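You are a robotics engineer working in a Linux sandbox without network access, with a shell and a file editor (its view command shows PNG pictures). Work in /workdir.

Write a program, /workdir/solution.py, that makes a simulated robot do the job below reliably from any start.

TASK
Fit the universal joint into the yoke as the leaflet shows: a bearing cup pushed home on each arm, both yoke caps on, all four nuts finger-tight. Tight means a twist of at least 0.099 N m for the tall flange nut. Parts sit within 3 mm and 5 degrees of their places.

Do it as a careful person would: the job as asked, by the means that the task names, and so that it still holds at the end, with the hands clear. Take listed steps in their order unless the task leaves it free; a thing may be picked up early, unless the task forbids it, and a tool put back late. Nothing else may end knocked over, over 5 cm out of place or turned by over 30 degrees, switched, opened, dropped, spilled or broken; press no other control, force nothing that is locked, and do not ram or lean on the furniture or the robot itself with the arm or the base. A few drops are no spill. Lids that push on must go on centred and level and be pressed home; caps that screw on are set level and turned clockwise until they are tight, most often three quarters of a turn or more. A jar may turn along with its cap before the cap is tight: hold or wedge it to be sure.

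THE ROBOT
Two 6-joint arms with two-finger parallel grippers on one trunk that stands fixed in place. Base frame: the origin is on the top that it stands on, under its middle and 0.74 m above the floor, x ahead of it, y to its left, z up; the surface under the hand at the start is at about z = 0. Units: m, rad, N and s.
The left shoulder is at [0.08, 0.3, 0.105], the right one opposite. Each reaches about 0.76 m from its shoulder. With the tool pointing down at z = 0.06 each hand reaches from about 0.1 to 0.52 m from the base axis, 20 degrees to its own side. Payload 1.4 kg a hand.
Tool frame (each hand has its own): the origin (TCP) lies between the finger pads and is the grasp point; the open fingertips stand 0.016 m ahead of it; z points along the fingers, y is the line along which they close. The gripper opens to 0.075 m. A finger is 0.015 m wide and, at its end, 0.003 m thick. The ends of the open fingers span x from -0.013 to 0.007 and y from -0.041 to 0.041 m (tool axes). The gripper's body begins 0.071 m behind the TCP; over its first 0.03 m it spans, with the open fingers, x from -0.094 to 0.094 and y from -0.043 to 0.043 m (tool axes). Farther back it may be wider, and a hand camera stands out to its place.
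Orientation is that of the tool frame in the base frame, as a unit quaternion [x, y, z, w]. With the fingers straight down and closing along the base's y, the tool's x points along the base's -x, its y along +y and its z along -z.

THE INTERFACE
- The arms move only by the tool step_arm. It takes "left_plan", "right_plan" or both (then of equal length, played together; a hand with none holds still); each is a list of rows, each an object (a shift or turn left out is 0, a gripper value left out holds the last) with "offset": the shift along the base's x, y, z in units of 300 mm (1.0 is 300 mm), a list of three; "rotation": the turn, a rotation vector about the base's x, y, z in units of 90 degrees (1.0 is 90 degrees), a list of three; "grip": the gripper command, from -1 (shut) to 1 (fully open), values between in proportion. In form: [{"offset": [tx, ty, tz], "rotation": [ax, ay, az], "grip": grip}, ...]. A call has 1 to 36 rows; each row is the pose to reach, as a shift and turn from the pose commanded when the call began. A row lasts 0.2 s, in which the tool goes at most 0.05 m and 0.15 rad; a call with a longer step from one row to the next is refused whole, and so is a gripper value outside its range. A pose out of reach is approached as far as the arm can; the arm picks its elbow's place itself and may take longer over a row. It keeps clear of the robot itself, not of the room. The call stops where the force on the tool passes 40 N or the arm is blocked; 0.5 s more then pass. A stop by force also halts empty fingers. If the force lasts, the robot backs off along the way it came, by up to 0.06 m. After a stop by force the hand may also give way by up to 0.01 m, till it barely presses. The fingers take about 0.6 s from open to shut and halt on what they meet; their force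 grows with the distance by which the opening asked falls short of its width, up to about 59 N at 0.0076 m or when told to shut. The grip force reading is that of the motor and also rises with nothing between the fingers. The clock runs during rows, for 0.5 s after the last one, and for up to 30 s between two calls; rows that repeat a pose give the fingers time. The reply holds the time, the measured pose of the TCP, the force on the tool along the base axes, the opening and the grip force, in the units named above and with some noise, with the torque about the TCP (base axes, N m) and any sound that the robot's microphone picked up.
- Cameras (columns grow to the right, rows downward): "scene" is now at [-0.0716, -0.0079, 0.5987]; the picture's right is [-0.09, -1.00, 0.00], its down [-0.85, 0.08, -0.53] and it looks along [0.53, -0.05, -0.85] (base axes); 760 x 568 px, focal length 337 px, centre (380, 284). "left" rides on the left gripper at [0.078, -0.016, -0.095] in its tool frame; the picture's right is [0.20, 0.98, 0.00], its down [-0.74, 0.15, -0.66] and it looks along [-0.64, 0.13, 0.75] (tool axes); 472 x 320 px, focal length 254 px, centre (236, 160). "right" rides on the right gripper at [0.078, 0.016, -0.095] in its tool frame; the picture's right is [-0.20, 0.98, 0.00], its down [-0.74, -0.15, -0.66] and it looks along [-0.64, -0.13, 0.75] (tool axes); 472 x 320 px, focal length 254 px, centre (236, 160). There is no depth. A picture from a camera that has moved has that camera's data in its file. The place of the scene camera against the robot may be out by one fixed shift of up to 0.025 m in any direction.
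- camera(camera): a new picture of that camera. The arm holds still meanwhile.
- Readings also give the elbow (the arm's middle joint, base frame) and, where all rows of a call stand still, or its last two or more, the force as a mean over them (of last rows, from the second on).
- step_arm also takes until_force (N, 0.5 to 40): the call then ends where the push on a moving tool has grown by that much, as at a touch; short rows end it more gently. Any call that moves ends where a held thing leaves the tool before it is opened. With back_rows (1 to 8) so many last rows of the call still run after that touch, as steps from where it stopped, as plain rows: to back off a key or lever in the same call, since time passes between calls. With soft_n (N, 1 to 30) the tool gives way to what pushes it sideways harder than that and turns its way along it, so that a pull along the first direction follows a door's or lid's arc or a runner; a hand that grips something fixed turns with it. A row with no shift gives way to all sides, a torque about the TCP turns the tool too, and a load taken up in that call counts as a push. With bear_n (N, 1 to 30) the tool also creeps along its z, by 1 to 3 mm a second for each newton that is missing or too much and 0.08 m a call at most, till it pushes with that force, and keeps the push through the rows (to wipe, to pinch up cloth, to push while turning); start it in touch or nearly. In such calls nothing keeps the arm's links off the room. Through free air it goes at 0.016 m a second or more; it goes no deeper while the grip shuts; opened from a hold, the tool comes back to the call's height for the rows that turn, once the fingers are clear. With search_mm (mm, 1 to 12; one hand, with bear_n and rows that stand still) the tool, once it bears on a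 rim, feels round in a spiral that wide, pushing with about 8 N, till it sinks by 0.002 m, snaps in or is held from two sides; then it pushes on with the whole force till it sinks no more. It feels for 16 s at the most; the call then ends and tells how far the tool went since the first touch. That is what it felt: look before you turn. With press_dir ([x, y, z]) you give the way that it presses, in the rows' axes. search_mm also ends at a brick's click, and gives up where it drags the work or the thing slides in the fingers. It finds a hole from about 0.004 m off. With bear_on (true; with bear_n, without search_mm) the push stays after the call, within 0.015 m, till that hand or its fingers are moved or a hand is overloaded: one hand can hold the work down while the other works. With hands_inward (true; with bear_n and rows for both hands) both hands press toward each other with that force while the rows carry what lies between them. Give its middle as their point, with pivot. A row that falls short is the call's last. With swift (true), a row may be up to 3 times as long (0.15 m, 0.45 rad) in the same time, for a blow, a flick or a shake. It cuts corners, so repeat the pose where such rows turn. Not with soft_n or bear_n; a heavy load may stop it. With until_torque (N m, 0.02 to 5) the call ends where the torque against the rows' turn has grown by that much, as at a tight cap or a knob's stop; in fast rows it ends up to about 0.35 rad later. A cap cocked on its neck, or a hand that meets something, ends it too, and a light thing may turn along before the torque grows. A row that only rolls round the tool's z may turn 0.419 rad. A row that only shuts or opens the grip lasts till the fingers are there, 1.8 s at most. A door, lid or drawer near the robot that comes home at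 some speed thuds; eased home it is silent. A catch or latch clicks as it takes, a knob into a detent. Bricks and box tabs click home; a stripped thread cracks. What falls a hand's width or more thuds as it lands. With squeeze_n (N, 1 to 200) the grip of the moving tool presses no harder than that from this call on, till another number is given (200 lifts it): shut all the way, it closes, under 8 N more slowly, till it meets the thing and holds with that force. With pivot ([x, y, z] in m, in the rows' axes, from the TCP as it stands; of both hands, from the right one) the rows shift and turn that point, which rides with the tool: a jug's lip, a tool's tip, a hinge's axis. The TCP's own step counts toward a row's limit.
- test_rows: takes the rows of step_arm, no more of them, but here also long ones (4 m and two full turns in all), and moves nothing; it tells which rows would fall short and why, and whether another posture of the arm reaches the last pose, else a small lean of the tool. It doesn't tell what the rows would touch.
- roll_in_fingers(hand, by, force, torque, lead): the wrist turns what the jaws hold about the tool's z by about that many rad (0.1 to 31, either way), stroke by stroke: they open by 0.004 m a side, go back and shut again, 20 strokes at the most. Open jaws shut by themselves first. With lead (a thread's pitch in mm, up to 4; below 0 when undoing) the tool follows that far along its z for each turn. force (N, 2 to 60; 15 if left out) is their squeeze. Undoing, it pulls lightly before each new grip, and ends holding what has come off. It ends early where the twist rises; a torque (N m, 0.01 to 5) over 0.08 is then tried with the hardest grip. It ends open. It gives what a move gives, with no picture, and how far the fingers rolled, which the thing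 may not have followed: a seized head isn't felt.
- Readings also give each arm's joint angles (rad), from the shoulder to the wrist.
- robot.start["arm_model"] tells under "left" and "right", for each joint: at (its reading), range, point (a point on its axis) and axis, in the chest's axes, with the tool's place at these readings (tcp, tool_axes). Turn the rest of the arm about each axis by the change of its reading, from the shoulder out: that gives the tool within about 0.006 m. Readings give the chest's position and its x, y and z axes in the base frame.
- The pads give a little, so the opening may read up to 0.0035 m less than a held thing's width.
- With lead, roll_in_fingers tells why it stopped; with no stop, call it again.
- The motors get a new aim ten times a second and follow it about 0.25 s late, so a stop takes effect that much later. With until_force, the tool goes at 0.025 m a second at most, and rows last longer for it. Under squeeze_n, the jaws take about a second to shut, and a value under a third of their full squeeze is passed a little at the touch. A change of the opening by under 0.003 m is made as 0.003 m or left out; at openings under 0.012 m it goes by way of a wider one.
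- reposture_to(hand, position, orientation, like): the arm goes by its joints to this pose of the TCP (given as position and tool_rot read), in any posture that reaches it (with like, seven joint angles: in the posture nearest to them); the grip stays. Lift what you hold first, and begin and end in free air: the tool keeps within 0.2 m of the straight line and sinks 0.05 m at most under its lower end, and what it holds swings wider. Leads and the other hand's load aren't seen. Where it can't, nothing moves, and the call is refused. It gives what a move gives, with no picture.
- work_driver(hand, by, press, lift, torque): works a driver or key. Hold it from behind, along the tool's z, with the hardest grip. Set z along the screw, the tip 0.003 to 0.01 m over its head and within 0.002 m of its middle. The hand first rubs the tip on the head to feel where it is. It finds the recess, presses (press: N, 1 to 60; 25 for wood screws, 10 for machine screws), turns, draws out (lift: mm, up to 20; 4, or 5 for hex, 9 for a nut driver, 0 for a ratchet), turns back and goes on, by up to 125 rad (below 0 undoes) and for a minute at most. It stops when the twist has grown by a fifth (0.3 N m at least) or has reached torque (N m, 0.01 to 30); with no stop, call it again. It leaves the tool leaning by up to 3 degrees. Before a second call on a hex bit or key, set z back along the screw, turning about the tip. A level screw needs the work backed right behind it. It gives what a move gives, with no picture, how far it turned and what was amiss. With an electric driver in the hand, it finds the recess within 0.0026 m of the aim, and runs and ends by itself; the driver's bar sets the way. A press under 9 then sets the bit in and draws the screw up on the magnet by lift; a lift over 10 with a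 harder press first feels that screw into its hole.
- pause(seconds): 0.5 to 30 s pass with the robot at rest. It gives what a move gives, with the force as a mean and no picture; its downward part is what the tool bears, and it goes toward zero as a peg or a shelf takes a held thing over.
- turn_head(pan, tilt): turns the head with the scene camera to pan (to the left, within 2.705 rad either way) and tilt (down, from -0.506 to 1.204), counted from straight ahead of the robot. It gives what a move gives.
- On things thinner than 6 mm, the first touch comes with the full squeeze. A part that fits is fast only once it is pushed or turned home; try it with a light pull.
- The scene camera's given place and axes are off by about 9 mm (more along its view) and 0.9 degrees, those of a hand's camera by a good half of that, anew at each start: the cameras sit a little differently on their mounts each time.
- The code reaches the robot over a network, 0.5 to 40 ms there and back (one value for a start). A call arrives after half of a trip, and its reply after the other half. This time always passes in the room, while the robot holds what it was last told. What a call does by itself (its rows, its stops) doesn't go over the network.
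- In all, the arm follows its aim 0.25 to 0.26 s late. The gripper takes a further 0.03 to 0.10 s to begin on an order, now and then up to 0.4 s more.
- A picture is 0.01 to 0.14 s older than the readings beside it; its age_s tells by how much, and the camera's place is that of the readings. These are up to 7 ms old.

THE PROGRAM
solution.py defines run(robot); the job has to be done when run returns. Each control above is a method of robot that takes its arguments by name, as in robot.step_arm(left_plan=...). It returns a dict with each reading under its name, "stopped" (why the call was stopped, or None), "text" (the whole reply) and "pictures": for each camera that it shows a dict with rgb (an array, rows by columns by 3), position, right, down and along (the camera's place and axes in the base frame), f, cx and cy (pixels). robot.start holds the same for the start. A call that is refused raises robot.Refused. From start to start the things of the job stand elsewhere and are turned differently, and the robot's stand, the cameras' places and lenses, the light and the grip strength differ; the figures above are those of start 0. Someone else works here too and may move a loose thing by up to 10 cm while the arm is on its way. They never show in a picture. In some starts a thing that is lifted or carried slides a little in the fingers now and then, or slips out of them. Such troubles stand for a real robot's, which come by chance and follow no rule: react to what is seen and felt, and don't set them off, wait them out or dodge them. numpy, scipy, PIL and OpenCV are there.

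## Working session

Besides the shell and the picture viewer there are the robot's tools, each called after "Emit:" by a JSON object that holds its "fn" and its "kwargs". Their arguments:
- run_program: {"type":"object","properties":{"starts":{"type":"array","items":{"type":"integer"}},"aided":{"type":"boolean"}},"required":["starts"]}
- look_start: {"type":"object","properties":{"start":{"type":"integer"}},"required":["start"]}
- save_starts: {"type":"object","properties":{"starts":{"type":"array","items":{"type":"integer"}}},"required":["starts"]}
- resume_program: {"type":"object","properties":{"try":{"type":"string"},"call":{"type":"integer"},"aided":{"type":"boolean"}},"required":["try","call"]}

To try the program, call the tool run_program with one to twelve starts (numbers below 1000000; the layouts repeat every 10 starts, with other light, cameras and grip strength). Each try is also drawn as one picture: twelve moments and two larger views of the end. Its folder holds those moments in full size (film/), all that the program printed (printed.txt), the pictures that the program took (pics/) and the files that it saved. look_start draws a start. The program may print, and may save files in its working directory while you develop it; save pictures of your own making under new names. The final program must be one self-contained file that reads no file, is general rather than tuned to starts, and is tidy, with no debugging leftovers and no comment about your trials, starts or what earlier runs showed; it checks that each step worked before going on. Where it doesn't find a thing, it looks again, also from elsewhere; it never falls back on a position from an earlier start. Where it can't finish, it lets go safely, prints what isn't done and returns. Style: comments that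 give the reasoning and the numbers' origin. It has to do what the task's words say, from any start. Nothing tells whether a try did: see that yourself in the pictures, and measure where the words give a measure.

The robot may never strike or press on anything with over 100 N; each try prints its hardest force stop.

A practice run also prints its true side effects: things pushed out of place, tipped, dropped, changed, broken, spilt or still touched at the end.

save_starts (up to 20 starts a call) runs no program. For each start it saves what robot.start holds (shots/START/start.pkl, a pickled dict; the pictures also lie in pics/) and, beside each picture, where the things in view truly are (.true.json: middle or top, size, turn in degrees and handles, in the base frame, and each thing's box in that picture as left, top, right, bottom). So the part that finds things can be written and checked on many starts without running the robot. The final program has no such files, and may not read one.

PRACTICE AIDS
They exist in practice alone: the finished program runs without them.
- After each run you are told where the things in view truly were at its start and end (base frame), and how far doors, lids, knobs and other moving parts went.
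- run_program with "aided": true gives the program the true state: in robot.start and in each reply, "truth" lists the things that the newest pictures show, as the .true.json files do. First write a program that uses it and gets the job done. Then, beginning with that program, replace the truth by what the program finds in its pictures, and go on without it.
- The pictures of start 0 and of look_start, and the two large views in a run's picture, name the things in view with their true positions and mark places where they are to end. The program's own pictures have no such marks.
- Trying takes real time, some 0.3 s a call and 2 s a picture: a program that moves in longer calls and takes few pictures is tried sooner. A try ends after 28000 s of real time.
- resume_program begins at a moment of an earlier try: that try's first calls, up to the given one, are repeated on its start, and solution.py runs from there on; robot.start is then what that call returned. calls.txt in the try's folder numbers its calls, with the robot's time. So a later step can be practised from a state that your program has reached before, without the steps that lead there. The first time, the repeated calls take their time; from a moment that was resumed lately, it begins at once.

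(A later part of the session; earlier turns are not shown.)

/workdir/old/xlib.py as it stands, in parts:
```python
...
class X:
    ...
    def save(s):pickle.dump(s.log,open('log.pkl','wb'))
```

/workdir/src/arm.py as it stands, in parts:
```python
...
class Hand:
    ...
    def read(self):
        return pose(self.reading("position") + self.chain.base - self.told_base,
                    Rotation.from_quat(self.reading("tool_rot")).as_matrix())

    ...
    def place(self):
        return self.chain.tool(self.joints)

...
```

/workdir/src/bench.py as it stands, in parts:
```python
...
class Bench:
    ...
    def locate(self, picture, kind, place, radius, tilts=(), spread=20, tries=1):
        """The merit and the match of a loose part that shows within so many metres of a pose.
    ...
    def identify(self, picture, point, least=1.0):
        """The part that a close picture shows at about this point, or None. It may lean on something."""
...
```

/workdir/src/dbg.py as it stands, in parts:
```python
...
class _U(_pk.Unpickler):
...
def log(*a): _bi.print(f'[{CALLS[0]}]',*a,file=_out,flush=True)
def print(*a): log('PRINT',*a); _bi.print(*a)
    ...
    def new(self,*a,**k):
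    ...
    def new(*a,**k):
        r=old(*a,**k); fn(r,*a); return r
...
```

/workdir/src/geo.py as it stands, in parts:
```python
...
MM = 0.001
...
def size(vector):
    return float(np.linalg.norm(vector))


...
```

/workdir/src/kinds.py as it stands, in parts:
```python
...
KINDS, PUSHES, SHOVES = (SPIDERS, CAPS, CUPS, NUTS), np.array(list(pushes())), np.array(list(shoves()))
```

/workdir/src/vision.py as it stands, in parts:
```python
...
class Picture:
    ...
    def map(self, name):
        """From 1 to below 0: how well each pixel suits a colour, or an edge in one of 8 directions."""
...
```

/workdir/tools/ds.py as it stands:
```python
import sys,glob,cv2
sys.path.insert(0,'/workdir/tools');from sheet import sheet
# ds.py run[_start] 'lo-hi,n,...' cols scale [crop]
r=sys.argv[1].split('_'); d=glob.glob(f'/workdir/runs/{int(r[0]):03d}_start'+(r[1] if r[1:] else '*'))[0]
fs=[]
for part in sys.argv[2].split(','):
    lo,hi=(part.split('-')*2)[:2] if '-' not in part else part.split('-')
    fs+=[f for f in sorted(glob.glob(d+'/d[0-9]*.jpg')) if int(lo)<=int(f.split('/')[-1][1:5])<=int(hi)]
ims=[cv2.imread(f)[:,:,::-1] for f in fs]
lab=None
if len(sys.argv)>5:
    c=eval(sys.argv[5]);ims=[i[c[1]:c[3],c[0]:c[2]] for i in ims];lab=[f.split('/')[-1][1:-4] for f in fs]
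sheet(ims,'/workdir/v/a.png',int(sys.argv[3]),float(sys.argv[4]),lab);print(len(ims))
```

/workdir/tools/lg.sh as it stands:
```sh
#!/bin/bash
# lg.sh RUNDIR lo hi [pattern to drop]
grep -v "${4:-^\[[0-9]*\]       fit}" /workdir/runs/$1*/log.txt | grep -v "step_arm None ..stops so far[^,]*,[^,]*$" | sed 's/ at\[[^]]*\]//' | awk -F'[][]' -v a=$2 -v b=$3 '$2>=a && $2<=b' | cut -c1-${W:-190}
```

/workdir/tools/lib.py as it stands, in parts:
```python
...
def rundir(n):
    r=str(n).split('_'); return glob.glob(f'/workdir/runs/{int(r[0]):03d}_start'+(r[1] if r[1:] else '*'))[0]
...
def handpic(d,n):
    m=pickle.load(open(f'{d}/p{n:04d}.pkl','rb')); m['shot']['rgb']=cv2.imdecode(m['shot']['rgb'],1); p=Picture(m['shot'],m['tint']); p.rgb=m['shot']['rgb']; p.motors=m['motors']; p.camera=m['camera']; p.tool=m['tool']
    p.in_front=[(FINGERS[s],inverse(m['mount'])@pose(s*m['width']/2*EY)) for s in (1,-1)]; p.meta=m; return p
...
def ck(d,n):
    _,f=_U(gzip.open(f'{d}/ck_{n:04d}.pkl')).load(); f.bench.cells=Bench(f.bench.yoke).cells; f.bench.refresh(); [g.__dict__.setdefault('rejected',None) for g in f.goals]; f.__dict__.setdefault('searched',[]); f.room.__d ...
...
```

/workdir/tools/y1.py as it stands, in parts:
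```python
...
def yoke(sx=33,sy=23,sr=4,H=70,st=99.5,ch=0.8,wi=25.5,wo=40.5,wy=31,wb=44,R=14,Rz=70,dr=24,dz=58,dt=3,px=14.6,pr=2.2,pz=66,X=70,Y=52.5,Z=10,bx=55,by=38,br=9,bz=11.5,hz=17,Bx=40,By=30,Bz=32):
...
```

```bash
cd /workdir; grep "> achieve" runs/044_start30/log.txt | tail -1; W=170 tools/lg.sh 044_start30 250 370 | grep "> inspect\|identify\|rescan\|PRINT\|find" | cut -c1-150 | head -70; ls runs/044_start30/m*.png | tail -50 | tr '\n' ' '
```

```text
[270] > achieve the cup of the second free arm t=517.2 real=792
[270] > inspect [282.5 64.9 8.0] cup 1.0000 t=517.2 real=794
[272]    identify  [282.5 64.9 8.0] 1.0000 ->  (3.5s) 
[272] > inspect [92.0 -216.0 8.0] cup 0.9950 t=521.9 real=802
[274]    identify  [92.0 -216.0 8.0] 0.9950 ->  (3.2s) 
[274] > rescan [228.6 -127.6 0.0] t=531.3 real=816
[276] > inspect [220.0 -77.9 8.0] cup 0.9900 t=535.8 real=820
[278]    identify  [227.5 -84.2 8.0] 0.9900 ->  (0.8s) 
[278] > inspect [281.4 -277.2 8.0] cup 0.9850 t=542.2 real=828
[280]    identify  [265.1 -299.8 8.0] 0.9850 ->  (2.8s) 
[280] > inspect [410.0 320.4 8.0] cup 0.9800 t=548.8 real=838
[280] > inspect [167.9 149.1 8.0] cup 0.9750 t=548.8 real=839
[282]    identify  [173.0 164.2 8.0] 0.9750 -> cap[176.9 157.6 9.5 0.0 0.0 165.8] truth [2 -5 1] y166.0 t0 (3.2s) 
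[282] > rescan [228.6 -127.6 0.0] t=557.0 real=854
[284] > inspect [231.3 -200.0 8.0] cup 0.9700 t=561.4 real=860
[286]    identify  [231.3 -200.0 8.0] 0.9700 ->  (3.2s) 
[286] > inspect [274.0 -292.5 8.0] cup 0.9650 t=565.9 real=869
[288]    identify  [284.5 -283.0 8.0] 0.9650 ->  (3.4s) 
[288] > inspect [212.1 79.9 8.0] cup 0.9600 t=575.6 real=885
[290]    identify  [223.3 86.4 8.0] 0.9600 -> cap[217.4 83.9 9.5 0.0 0.0 84.4] truth [3 -2 1] y-96.0 t0 (2.9s) 
[290] > inspect [239.0 -86.3 8.0] cup 0.9550 t=583.3 real=896
[292]    identify  [248.0 -97.4 8.0] 0.9550 ->  (1.0s) 
[292] > rescan [228.6 -127.6 0.0] t=589.2 real=904
[294] > inspect [319.7 -134.2 8.0] cup 0.9500 t=591.6 real=908
[296]    identify  [305.3 -128.7 8.0] 0.9500 ->  (2.8s) 
[296] > inspect [336.4 -245.6 8.0] cup 0.9450 t=595.9 real=918
[298]    identify  [338.0 -248.0 8.0] 0.9450 ->  (3.6s) 
[298] > inspect [44.0 -216.0 8.0] cup 0.9400 t=601.0 real=927
[300]    identify  [44.0 -216.0 8.0] 0.9400 -> cap[62.3 -217.6 8.0 0.6 -127.0 -127.0] truth [158 300 2] y-96.0 t0 (3.4s) 
[300] > inspect [158.9 -100.6 8.0] cup 0.9350 t=611.5 real=943
[302]    identify  [160.4 -97.8 8.0] 0.9350 ->  (1.5s) 
[302] > rescan [228.6 -127.6 0.0] t=618.9 real=953
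[304] > inspect [160.4 -97.8 8.0] cup 0.9300 t=621.7 real=958
[306]    identify  [175.6 -78.0 8.0] 0.9300 ->  (3.3s) 
[306] > inspect [175.6 -78.0 8.0] cup 0.9250 t=628.9 real=973
[308]    identify  [178.4 -78.1 8.0] 0.9250 ->  (3.1s) 
[308] > inspect [178.4 -78.1 8.0] cup 0.9200 t=634.8 real=986
[310]    identify  [178.4 -78.1 8.0] 0.9200 ->  (2.2s) 
[310] > inspect [406.0 -307.0 8.0] cup 0.9150 t=643.4 real=999
[312]    identify  [432.3 -322.3 8.0] 0.9150 ->  (3.1s) 
[312] > rescan [228.6 -127.6 0.0] t=649.2 real=1014
[314] > inspect [434.8 -332.7 8.0] cup 0.9100 t=653.5 real=1019
[316]    identify  [428.0 -320.0 8.0] 0.9100 ->  (3.6s) 
[316] > inspect [238.4 -98.6 8.0] cup 0.9050 t=657.0 real=1029
[318]    identify  [238.4 -98.6 8.0] 0.9050 ->  (0.5s) 
[318] > inspect [284.0 -88.0 8.0] cup 0.9000 t=665.7 real=1038
[320]    identify  [296.0 -116.0 8.0] 0.9000 ->  (2.9s) 
[320] > inspect [389.7 -46.9 8.0] cup 0.8950 t=670.4 real=1050
[322]    identify  [390.9 -51.7 8.0] 0.8950 -> nut[387.5 -52.6 6.5 0.0 0.0 3.0] truth [1 1 0] y90.0 t0 (2.9s) 
[322] > rescan [228.6 -127.6 0.0] t=676.1 real=1069
[324] > inspect [406.9 -238.6 8.0] cup 0.8900 t=680.2 real=1081
[326]    identify  [412.6 -238.9 8.0] 0.8900 -> nut[410.2 -240.1 6.5 0.0 0.0 5.6] truth [2 0 0] y94.0 t0 (2.9s) 
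[326] > inspect [437.3 -333.3 8.0] cup 0.8850 t=682.8 real=1092
[328]    identify  [438.0 -333.4 8.0] 0.8850 ->  (3.4s) 
[328] > inspect [125.1 -196.6 8.0] cup 0.8800 t=687.7 real=1110
[330]    identify  [132.0 -192.0 8.0] 0.8800 -> nut[130.2 -194.6 7.9 95.0 -18.1 -47.0] truth [-1 2 -1] y136.0 t90 (3.5s) 
[330] > inspect [354.8 -281.9 8.0] cup 0.8750 t=695.4 real=1131
[332]    identify  [368.2 -275.6 8.0] 0.8750 ->  (3.6s) 
[332] > rescan [228.6 -127.6 0.0] t=702.8 real=1142
[334] > inspect [272.2 184.5 8.0] cup 0.8700 t=707.5 real=1145
[336]    identify  [272.2 184.5 8.0] 0.8700 ->  (3.4s) 
[336] > inspect [164.7 152.2 8.0] cup 0.8650 t=713.3 real=1156
[338]    identify  [185.5 157.3 8.0] 0.8650 -> cap[177.4 154.3 9.5 0.0 0.0 166.5] truth [1 -2 1] y166.0 t0 (2.9s) 
[338] > inspect [224.7 84.9 8.0] cup 0.8600 t=718.9 real=1173
[341]    identify  [212.3 86.2 8.0] 0.8600 -> cap[217.9 85.1 9.5 0.0 0.0 85.0] truth [3 -3 1] y-96.0 t0 (2.9s) 
[341] > inspect [438.0 -333.4 8.0] cup 0.8550 t=733.7 real=1225
[343]    identify  [443.0 -336.0 8.0] 0.8550 -> cap[439.7 -316.6 8.0 86.8 -27.8 -27.8] truth [-219 399 2] y-96.0 t0 (3.6s) 
[343] > rescan [228.6 -127.6 0.0] t=741.3 real=1256
[345] > inspect [410.3 321.8 8.0] cup 0.8500 t=746.1 real=1262
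[345] > inspect [254.0 -330.0 8.0] cup 0.8450 t=746.1 real=1263
[347]    identify  [254.0 -330.0 8.0] 0.8450 ->  (3.4s) 
runs/044_start30/m0057.png runs/044_start30/m0061.png runs/044_start30/m0074.png runs/044_start30/m0076.png runs/044_start30/m0138.png runs/044_start30/m0205.png runs/044_start30/m0207.png runs/044_start30/m0211.png runs/044_start30/m0213.png runs/044_start30/m0215.png runs/044_start30/m0218.png runs/044_start30/m0222.png runs/044_start30/m0272.png runs/044_start30/m0274.png runs/044_start30/m0278.png runs/044_start30/m0280.png runs/044_start30/m0282.png runs/044_start30/m0286.png runs/044_start30/m0288.png runs/044_start30/m0290.png runs/044_start30/m0292.png runs/044_start30/m0296.png runs/044_start30/m0298.png runs/044_start30/m0300.png runs/044_start30/m0302.png runs/044_start30/m0306.png runs/044_start30/m0308.png runs/044_start30/m0310.png runs/044_start30/m0312.png runs/044_start30/m0316.png runs/044_start30/m0318.png runs/044_start30/m0320.png runs/044_start30/m0322.png runs/044_start30/m0326.png runs/044_start30/m0328.png runs/044_start30/m0330.png runs/044_start30/m0332.png runs/044_start30/m0336.png runs/044_start30/m0338.png runs/044_start30/m0341.png runs/044_start30/m0343.png runs/044_start30/m0345.png runs/044_start30/m0347.png runs/044_start30/m0349.png runs/044_start30/m0352.png runs/044_start30/m0356.png runs/044_start30/m0359.png runs/044_start30/m0361.png runs/044_start30/m0365.png runs/044_start30/m0367.png 
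```

```bash
cd /workdir && python3 - <<'EOF'
from PIL import Image
import numpy as np
ims=[Image.open(f'runs/044_start30/m{n:04d}.png') for n in (222,272,312,343)]
print(ims[0].size)
c=[im.crop((350,150,900,600)) for im in ims]
W=Image.new('RGB',(1100,900))
for k,i in enumerate(c): W.paste(i,(k%2*550,k//2*450))
W.save('v/b.png')
EOF
python3 tools/ds.py 44_30 '312,316,328,343' 2 0.6; cat src/draw.py | tail -14
```

```text
(900, 660)
4
SC=np.array([1e3]*3+[180/np.pi]*3)
def fmt(v,n=1): return '['+' '.join(f'{x:.{n}f}' for x in np.ravel(v))+']'
def g6(A,B): return fmt(gap(A,B)*SC)
def p6(T): return g6(np.eye(4),T)

def mapimg(b,s=2):
    pal=np.array([(0,0,0),(40,140,60),(200,160,90),(40,60,200),(255,0,255),(255,255,0),(255,120,120)],np.uint8)
    im=pal[b.labels];im[b.walls]=im[b.walls]//2+110
    im=cv2.resize(im,None,fx=s,fy=s,interpolation=cv2.INTER_NEAREST)
    for sh,T in b.assembly()+b.leaflet+[(t.kind.shape,t.place) for t in b.loose]:
        for c,_ in sh.pieces[:1 if sh is YOKE else 99]:
            p=((carry(T,c)[:,:2]-MAP_CORNER)/CELL+0.5)*s
            cv2.polylines(im,[cv2.convexHull(p[:,::-1].round().astype(np.int32))],True,(255,255,255),1)
    return im[::-1,::-1].copy()
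```

View /workdir/v/b.png

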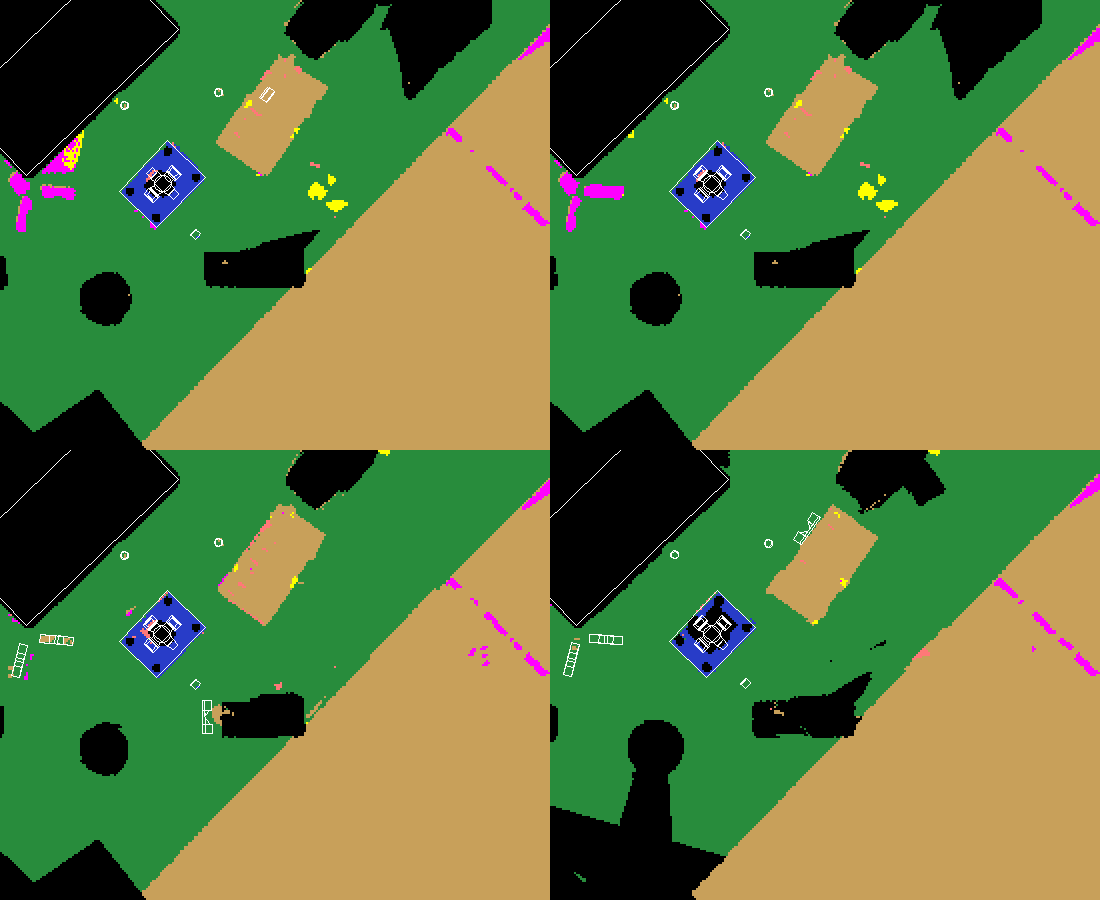

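View /workdir/v/a.png

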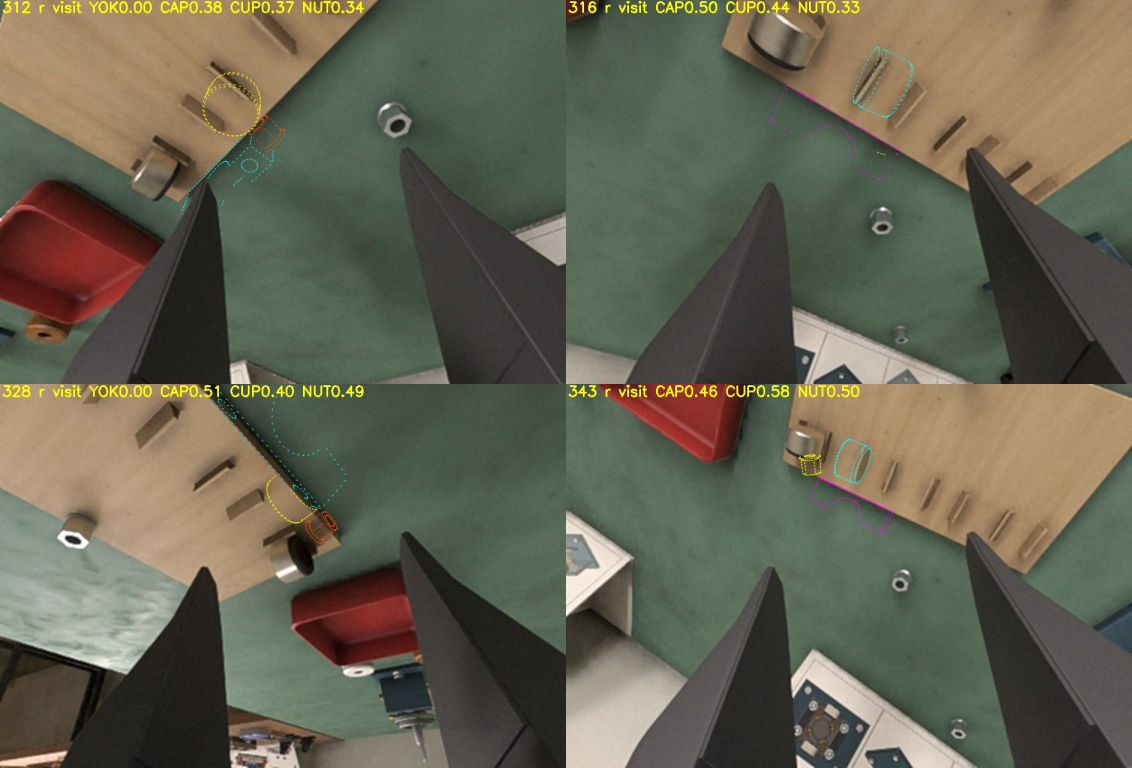

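```bash
cd /workdir && cat > tools/t77.py <<'EOF'
# identify() at true places of loose parts, and at blobs that are no part: merits
exec(open('/workdir/tools/lib.py').read())
import re
_LAY={0:(0.225,-0.12),1:(0.225,-0.12),2:(0.274,-0.095),3:(0.227,-0.193),4:(0.275,-0.045),6:(0.225,-0.195),9:(0.275,-0.145)}
def shift(f):
    y=f.bench.yoke[:2,3]; return np.r_[y-min(map(np.array,_LAY.values()),key=lambda p:size(p-y)),0]
def cases(runs):
  for r in runs:
    d=rundir(r); cks=sorted(int(x[-8:-4]) for x in glob.glob(d+'/ck_*.pkl')); tag=None; last=None
    for l in open(d+'/log.txt'):
        m=re.match(r'\[(\d+)\] +identify +\[(.*?)\] ([\d.]+) ->',l)
        if not m: continue
        n=int(m[1]); c=max(k for k in cks if k<=n)
        if last is None or last[0]!=c: last=(c,ck(d,c))
        yield r,n,last[1],handpic(d,n),np.array(m[2].split(),float)*MM
def truths(f,pic):
    out=[]
    for t in pic.meta['truth'] or []:
        k={k.name:k for k in KINDS}.get(t['name'].split()[-1])
        if k and t['centre'][2]<0.04: out.append((k,np.array(t['centre'])+shift(f)))
    return out
if __name__=='__main__':
  rows=[]
  for r,n,f,pic,point in cases(sys.argv[1].split(',')):
    got=[]; old=Thing
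    class Thing2:
        pass
    import types
    src=open('/workdir/src/bench.py').read()
    th=f.bench.identify(pic,point,0.3)
    if th is None: continue
    merit,match=f.bench.locate(pic,th.kind,th.place,0.003)
    tr=[(size((p-th.place[:3,3])[:2]),k) for k,p in truths(f,pic)]
    dmin,k=min(tr,key=lambda x:x[0],default=(9,None))
    ok=dmin<0.02 and k is th.kind
    print(r,n,th.kind.name,f'{merit:.2f}',f'{match.share if match else 0:.2f}','OK' if ok else f'FALSE({k.name if dmin<0.03 else "-"})',flush=True)
EOF
(python3 tools/t77.py 44_30,44_31,44_33 > v/t77a.txt 2>&1 &) ; timeout 560 python3 tools/t77.py 44_42,43_22,44_39 > v/t77b.txt 2>&1; cat v/t77a.txt v/t77b.txt | awk '{k=$3" "substr($6,1,2); a[k]=a[k]" "$4} END{for(k in a) print k":"a[k]}' | while read l; do h=${l%%:*}; echo "$h: $(echo ${l#*:} | tr ' ' '\n' | sort -n | tr '\n' ' ')"; done
```

```text
cap FA: 0.41 0.52 0.52 0.55 0.56 0.63 0.63 0.64 0.64 0.67 0.67 0.68 0.68 0.68 0.69 0.70 0.70 0.70 0.70 0.72 0.72 0.73 0.73 0.73 0.76 0.77 0.79 0.79 0.80 0.80 0.82 0.82 0.83 0.83 0.83 0.85 0.85 0.85 0.86 0.87 0.90 0.91 0.91 0.92 0.92 0.94 0.94 0.98 0.99 0.99 1.01 
cup FA: 0.72 0.79 0.86 0.90 
nut FA: 0.39 0.42 0.43 0.44 0.45 0.46 0.46 0.47 0.56 0.61 0.62 0.74 0.97 
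spider OK: 1.22 1.23 1.32 1.36 1.45 1.47 1.49 1.52 
cap OK: 1.52 1.58 1.61 1.61 1.65 1.66 1.67 1.70 1.72 1.73 1.76 1.76 1.77 1.82 
cup OK: 0.82 1.11 1.11 1.13 1.16 1.16 1.18 1.18 1.21 1.22 1.22 1.23 1.25 1.26 1.27 1.29 1.29 1.30 1.33 1.36 1.36 1.37 1.37 1.37 
nut OK: 1.03 1.05 1.19 1.24 1.26 1.27 1.32 1.32 1.37 1.38 1.39 1.40 1.40 1.41 1.41 1.43 1.47 1.47 1.48 1.49 1.49 1.49 1.50 1.50 1.51 1.51 1.52 1.52 1.52 1.52 1.53 1.53 1.53 
```

```bash
cd /workdir && ls && wc -l src/*.py && cat src/scout.py
```

```text
__pycache__
old
pics
runs
shots
solution.py
src
start0
tools
v
   321 src/arm.py
   292 src/bench.py
   154 src/dbg.py
    28 src/draw.py
   190 src/geo.py
   535 src/job.py
   141 src/kinds.py
   184 src/parts.py
   348 src/plan.py
   207 src/scout.py
   244 src/vision.py
  2644 total


# ---------------------------------------------------------------- finding things

SEARCH_RADIUS = 0.55        # round the yoke; what lies farther off belongs to the next work place


class Scout:
    """Finds things: first from the head, then from close by with a hand's camera."""

    def __init__(self, robot):
        self.link = Link(robot)
        self.hands = [Hand(self.link, side) for side in ("right", "left")]
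        self.busy = None            # the hand that is not parked
        self.errand = None          # that hand, and the pose it was last sent to
        self.held = None            # the part in it; its place is the part's pose in the tool's frame
        self.visits = []            # (point, camera's place) of the latest close pictures
        self.searched = []          # points that were searched from close by
        self.head_error, self.bench, self.room = np.eye(4), None, None

    # ---- from the head

    def head_picture(self, pan):
        self.link.do("turn_head", pan=pan, tilt=1.1)
        return Picture(self.link.do("camera", camera="scene")["pictures"]["scene"])

    def survey(self):
        """Find the yoke, take it to stand level on the bench, and map what is round it."""
        start = self.link.now["pictures"]
        pictures = [Picture(start["scene"]), self.head_picture(0.6), self.head_picture(-0.9)]
        for picture in pictures + [Picture(start[hand.side]) for hand in self.hands]:
            seen = find_yoke(picture)
            if seen is not None:
                break
        else:
            raise Trouble("the yoke is nowhere to be seen")
        yoke = lying_at(seen[:3, 3] * [1, 1, 0], heading(seen[:3, 0]))
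        if picture in pictures:
            self.head_error = inverse(picture.told) @ yoke @ inverse(seen) @ picture.told
        self.bench = Bench(yoke)
        self.room = Room(self.hands, self.bench)
        pictures = [self.levelled(picture) for picture in pictures]
        self.bench.find_leaflet(pictures, self.room.outline())
        self.bench.find_walls(pictures, self.room.outline())
        for picture in pictures[::-1]:
            self.bench.chart(picture)
        for hand in self.hands:
            hand.home = self.room.waiting_posture(hand)
            if size(hand.home - hand.motors) > DEG:
                hand.run([hand.home] * 2)

    def levelled(self, picture):
        """A head picture with its camera put where the yoke shows it to be."""
        yoke, picture.camera = self.bench.yoke, picture.told @ self.head_error
        match = picture.fit(single(YOKE), yoke, yoke, belief([8, 8, 3], [0.2, 0.2, 1]), self.bench.assembly()[1:],
                            reaches=(8, 6, 4, 3, 2, 2))
        if match.share > 0.45:
            picture.camera = yoke @ inverse(match.place) @ picture.camera
        return picture

    def rescan(self, point):
        self.bench.chart(self.levelled(self.head_picture(float(np.clip(heading(point + 0.2 * EX), -1.2, 1.2)))))

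    # ---- getting about

    def load(self):
        return self.held and (self.held.kind.shape, self.held.place)

    def carried(self, picture):
        return [(self.held.kind.shape, picture.tool @ self.held.place)] if self.held else []

    def park(self):
        if self.busy:
            self.room.travel(self.busy, self.busy.from_motors(self.busy.home), OPENING)
        self.busy = None

    def go(self, hand, tool, width=None):
        if hand is not self.busy:
            self.park()
        self.busy, self.errand, hand.play = hand, (hand, tool), np.zeros(6)
        joints = hand.chain.solve(tool)
        if hand.margin(joints) < 0:
            raise Trouble("the place is out of reach")
        self.room.travel(hand, joints, width, self.load())

    def views(self, hand, point, *distances, without=None):
        """Poses to look at a point from, their costs, and where the camera is in each."""
        tools, costs = self.room.views(hand, point, *distances)
        eyes = (tools @ hand.mount)[:, :3, 3]
        costs += 3 * in_the_way(self.bench.assembly(without) + self.bench.leaflet, point, eyes, 0.002)
        way = np.abs(hand.chain.solve(tools) - hand.joints) @ [0.2, 0.1, 0.1, 0.1, 0.1, 0.15]
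        return tools, costs + way + 0.5 * (hand is not self.busy) + 0.7 * (not hand.calibrated), eyes

    def calibrate(self, hand):
        """Sight the yoke from postures as unlike as may be, and fit the arm's errors to that."""
        yoke, tried, sightings, pictures = self.bench.yoke, [], [], []
        other = self.hands[hand is self.hands[0]]
        while len(sightings) < 6 and len(tried) < 12:
            tools, costs, _ = self.views(hand, carry(yoke, 0.04 * EZ), (0.22, 0.26, 0.3))
            if not len(tools):
                break
            joints = hand.chain.solve(tools)
            if tried:
                apart = np.linalg.norm((joints[:, None] - tried) * [2, 1, 1, 1, 1, 0.3], axis=-1)
                costs = 0.4 * costs - apart.min(1)
            tried.append(joints[costs.argmin()])
            self.go(hand, tools[costs.argmin()], OPENING)
            picture = hand.look(mend_mount=len(tried) < 4)
            match = self.bench.sight(picture, yoke, rough=len(sightings) < 3)
            if match.share > 0.5:
                sightings.append((picture.motors, inverse(picture.camera) @ match.place))
                picture.camera = yoke @ inverse(sightings[-1][1])
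                pictures.append(picture)
                misses = hand.calibrate(yoke, sightings, other if other.calibrated else None)
        if len(sightings) < 3 or np.median(misses) > 2 * MM:
            raise Trouble(f"the {hand.side} hand gets no clear sight of the yoke")
        hand.calibrated = True
        if not other.calibrated:
            other.chain.base = other.told_base + hand.chain.base - hand.told_base
        for picture in pictures:
            self.bench.chart(picture)

    def look(self, hand):
        """A hand's picture, tied to the yoke where enough of that shows from close by. Wrong fits stay under 0.6."""
        picture, yoke = hand.look(), self.bench.yoke
        picture.tied = False
        if size(picture.camera[:3, 3] - yoke[:3, 3]) < 0.33:
            expected = picture.tool @ inverse(hand.chain.tool(hand.joints - hand.play)) @ yoke      # by the motors alone
            match = self.bench.sight(picture, expected, self.carried(picture))
            picture.tied = match.share > 0.62 and match.count > 40
            if picture.tied:
                hand.correct(picture, yoke, match.place)
        return picture

    def visit(self, point, without=None, across=None):
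        """A close picture of a point from a side that is new, and across a direction; None if no hand gets there."""
        options = []
        for hand in self.hands:
            tools, costs, eyes = self.views(hand, point, without=without)
            for before, eye in self.visits:
                costs += 2 * (size(before - point) < 0.04) * np.exp(-((eyes - eye) ** 2).sum(1) / 0.1 ** 2)
            if across is not None:
                costs += 3 * (unit(eyes - point) @ across) ** 2
            options += [Choice(cost, hand, place=tool) for cost, tool in zip(costs, tools)]
        best = cheapest(options)
        if best.hand and not best.hand.calibrated:
            self.calibrate(best.hand)
            return self.visit(point, without, across)
        self.visits.append((point, (best.place @ best.hand.mount)[:3, 3] if best.hand else point))
        if best.hand is None:
            return None
        self.go(best.hand, best.place, OPENING)
        return self.look(best.hand)

    # ---- searching

    def doubt(self, points):
        """What speaks against looking at each point: its distance from the yoke, and earlier looks."""
        away = np.linalg.norm(points[..., :2] - self.bench.yoke[:2, 3], axis=-1)
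        before = sum(np.exp(-((points - point)[..., :2] ** 2).sum(-1) / 0.03 ** 2) for point in self.searched)
        beside_robot = np.min([segment_distance(points, a, b) - radius for a, b, radius in self.room.frame(self.hands[0])], axis=0)
        return np.where((away < SEARCH_RADIUS) & (beside_robot > 0), 1.5 * away + before, np.inf)

    def find(self, kind, hint):
        """A loose part of this kind. The likeliest blobs come first, then a look from the head, then what was hidden."""
        bench = self.bench
        for attempt in range(40):
            known = [thing for thing in bench.loose if thing.kind is kind]
            if known:
                return min(known, key=lambda thing: size(thing.place[:3, 3] - hint))
            if attempt % 4 == 2:
                self.rescan(hint)
            if attempt == 20:
                self.forget(bench.yoke[:3, 3], SEARCH_RADIUS)
            glimpses = [(misfit + self.doubt(point), point) for point, misfit in bench.glimpses(kind)]
            cost, point = min(glimpses, key=lambda entry: entry[0], default=(np.inf, None))
            if cost > 1.9 + 0.1 * attempt:
                hidden = bench.hiding_places()
                hidden = hidden[np.isfinite(self.doubt(hidden))]
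                if not len(hidden):
                    continue
                point = hidden[np.argmin(self.doubt(hidden) + 3 * np.linalg.norm(hidden - hint, axis=1))]
            self.inspect(point, kind, 1 - 0.005 * attempt)
        raise DeadEnd(f"no {kind.name} is to be found")

    def inspect(self, point, kind, least=1.0):
        """Chart a close picture and name the blob that is nearest to the point, if its merit is so high.

        A nut has few edges and gets little merit. It is sought last, when any small blob of metal is likely to be one.
        """
        self.searched.append(point)
        try:
            picture = self.visit(point)
        except Trouble as trouble:
            return print(f"Looking for a {kind.name}: {trouble}.")
        if picture is None:
            return
        self.bench.chart(picture)
        blobs = [blob for blob in self.bench.blobs() if size((blob[0] - point)[:2]) < 0.04]
        middle, labels = min(blobs, key=lambda blob: size(blob[0] - point), default=(point, STAIN))
        thing = self.bench.identify(picture, middle, least - 0.2 * (kind is NUTS and np.any(labels != STAIN)))
        if thing:
            self.bench.enter(thing)

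    def forget(self, point, radius):
        self.searched = [other for other in self.searched if size((other - point)[:2]) > radius]
        self.bench.forget(point, radius)
```

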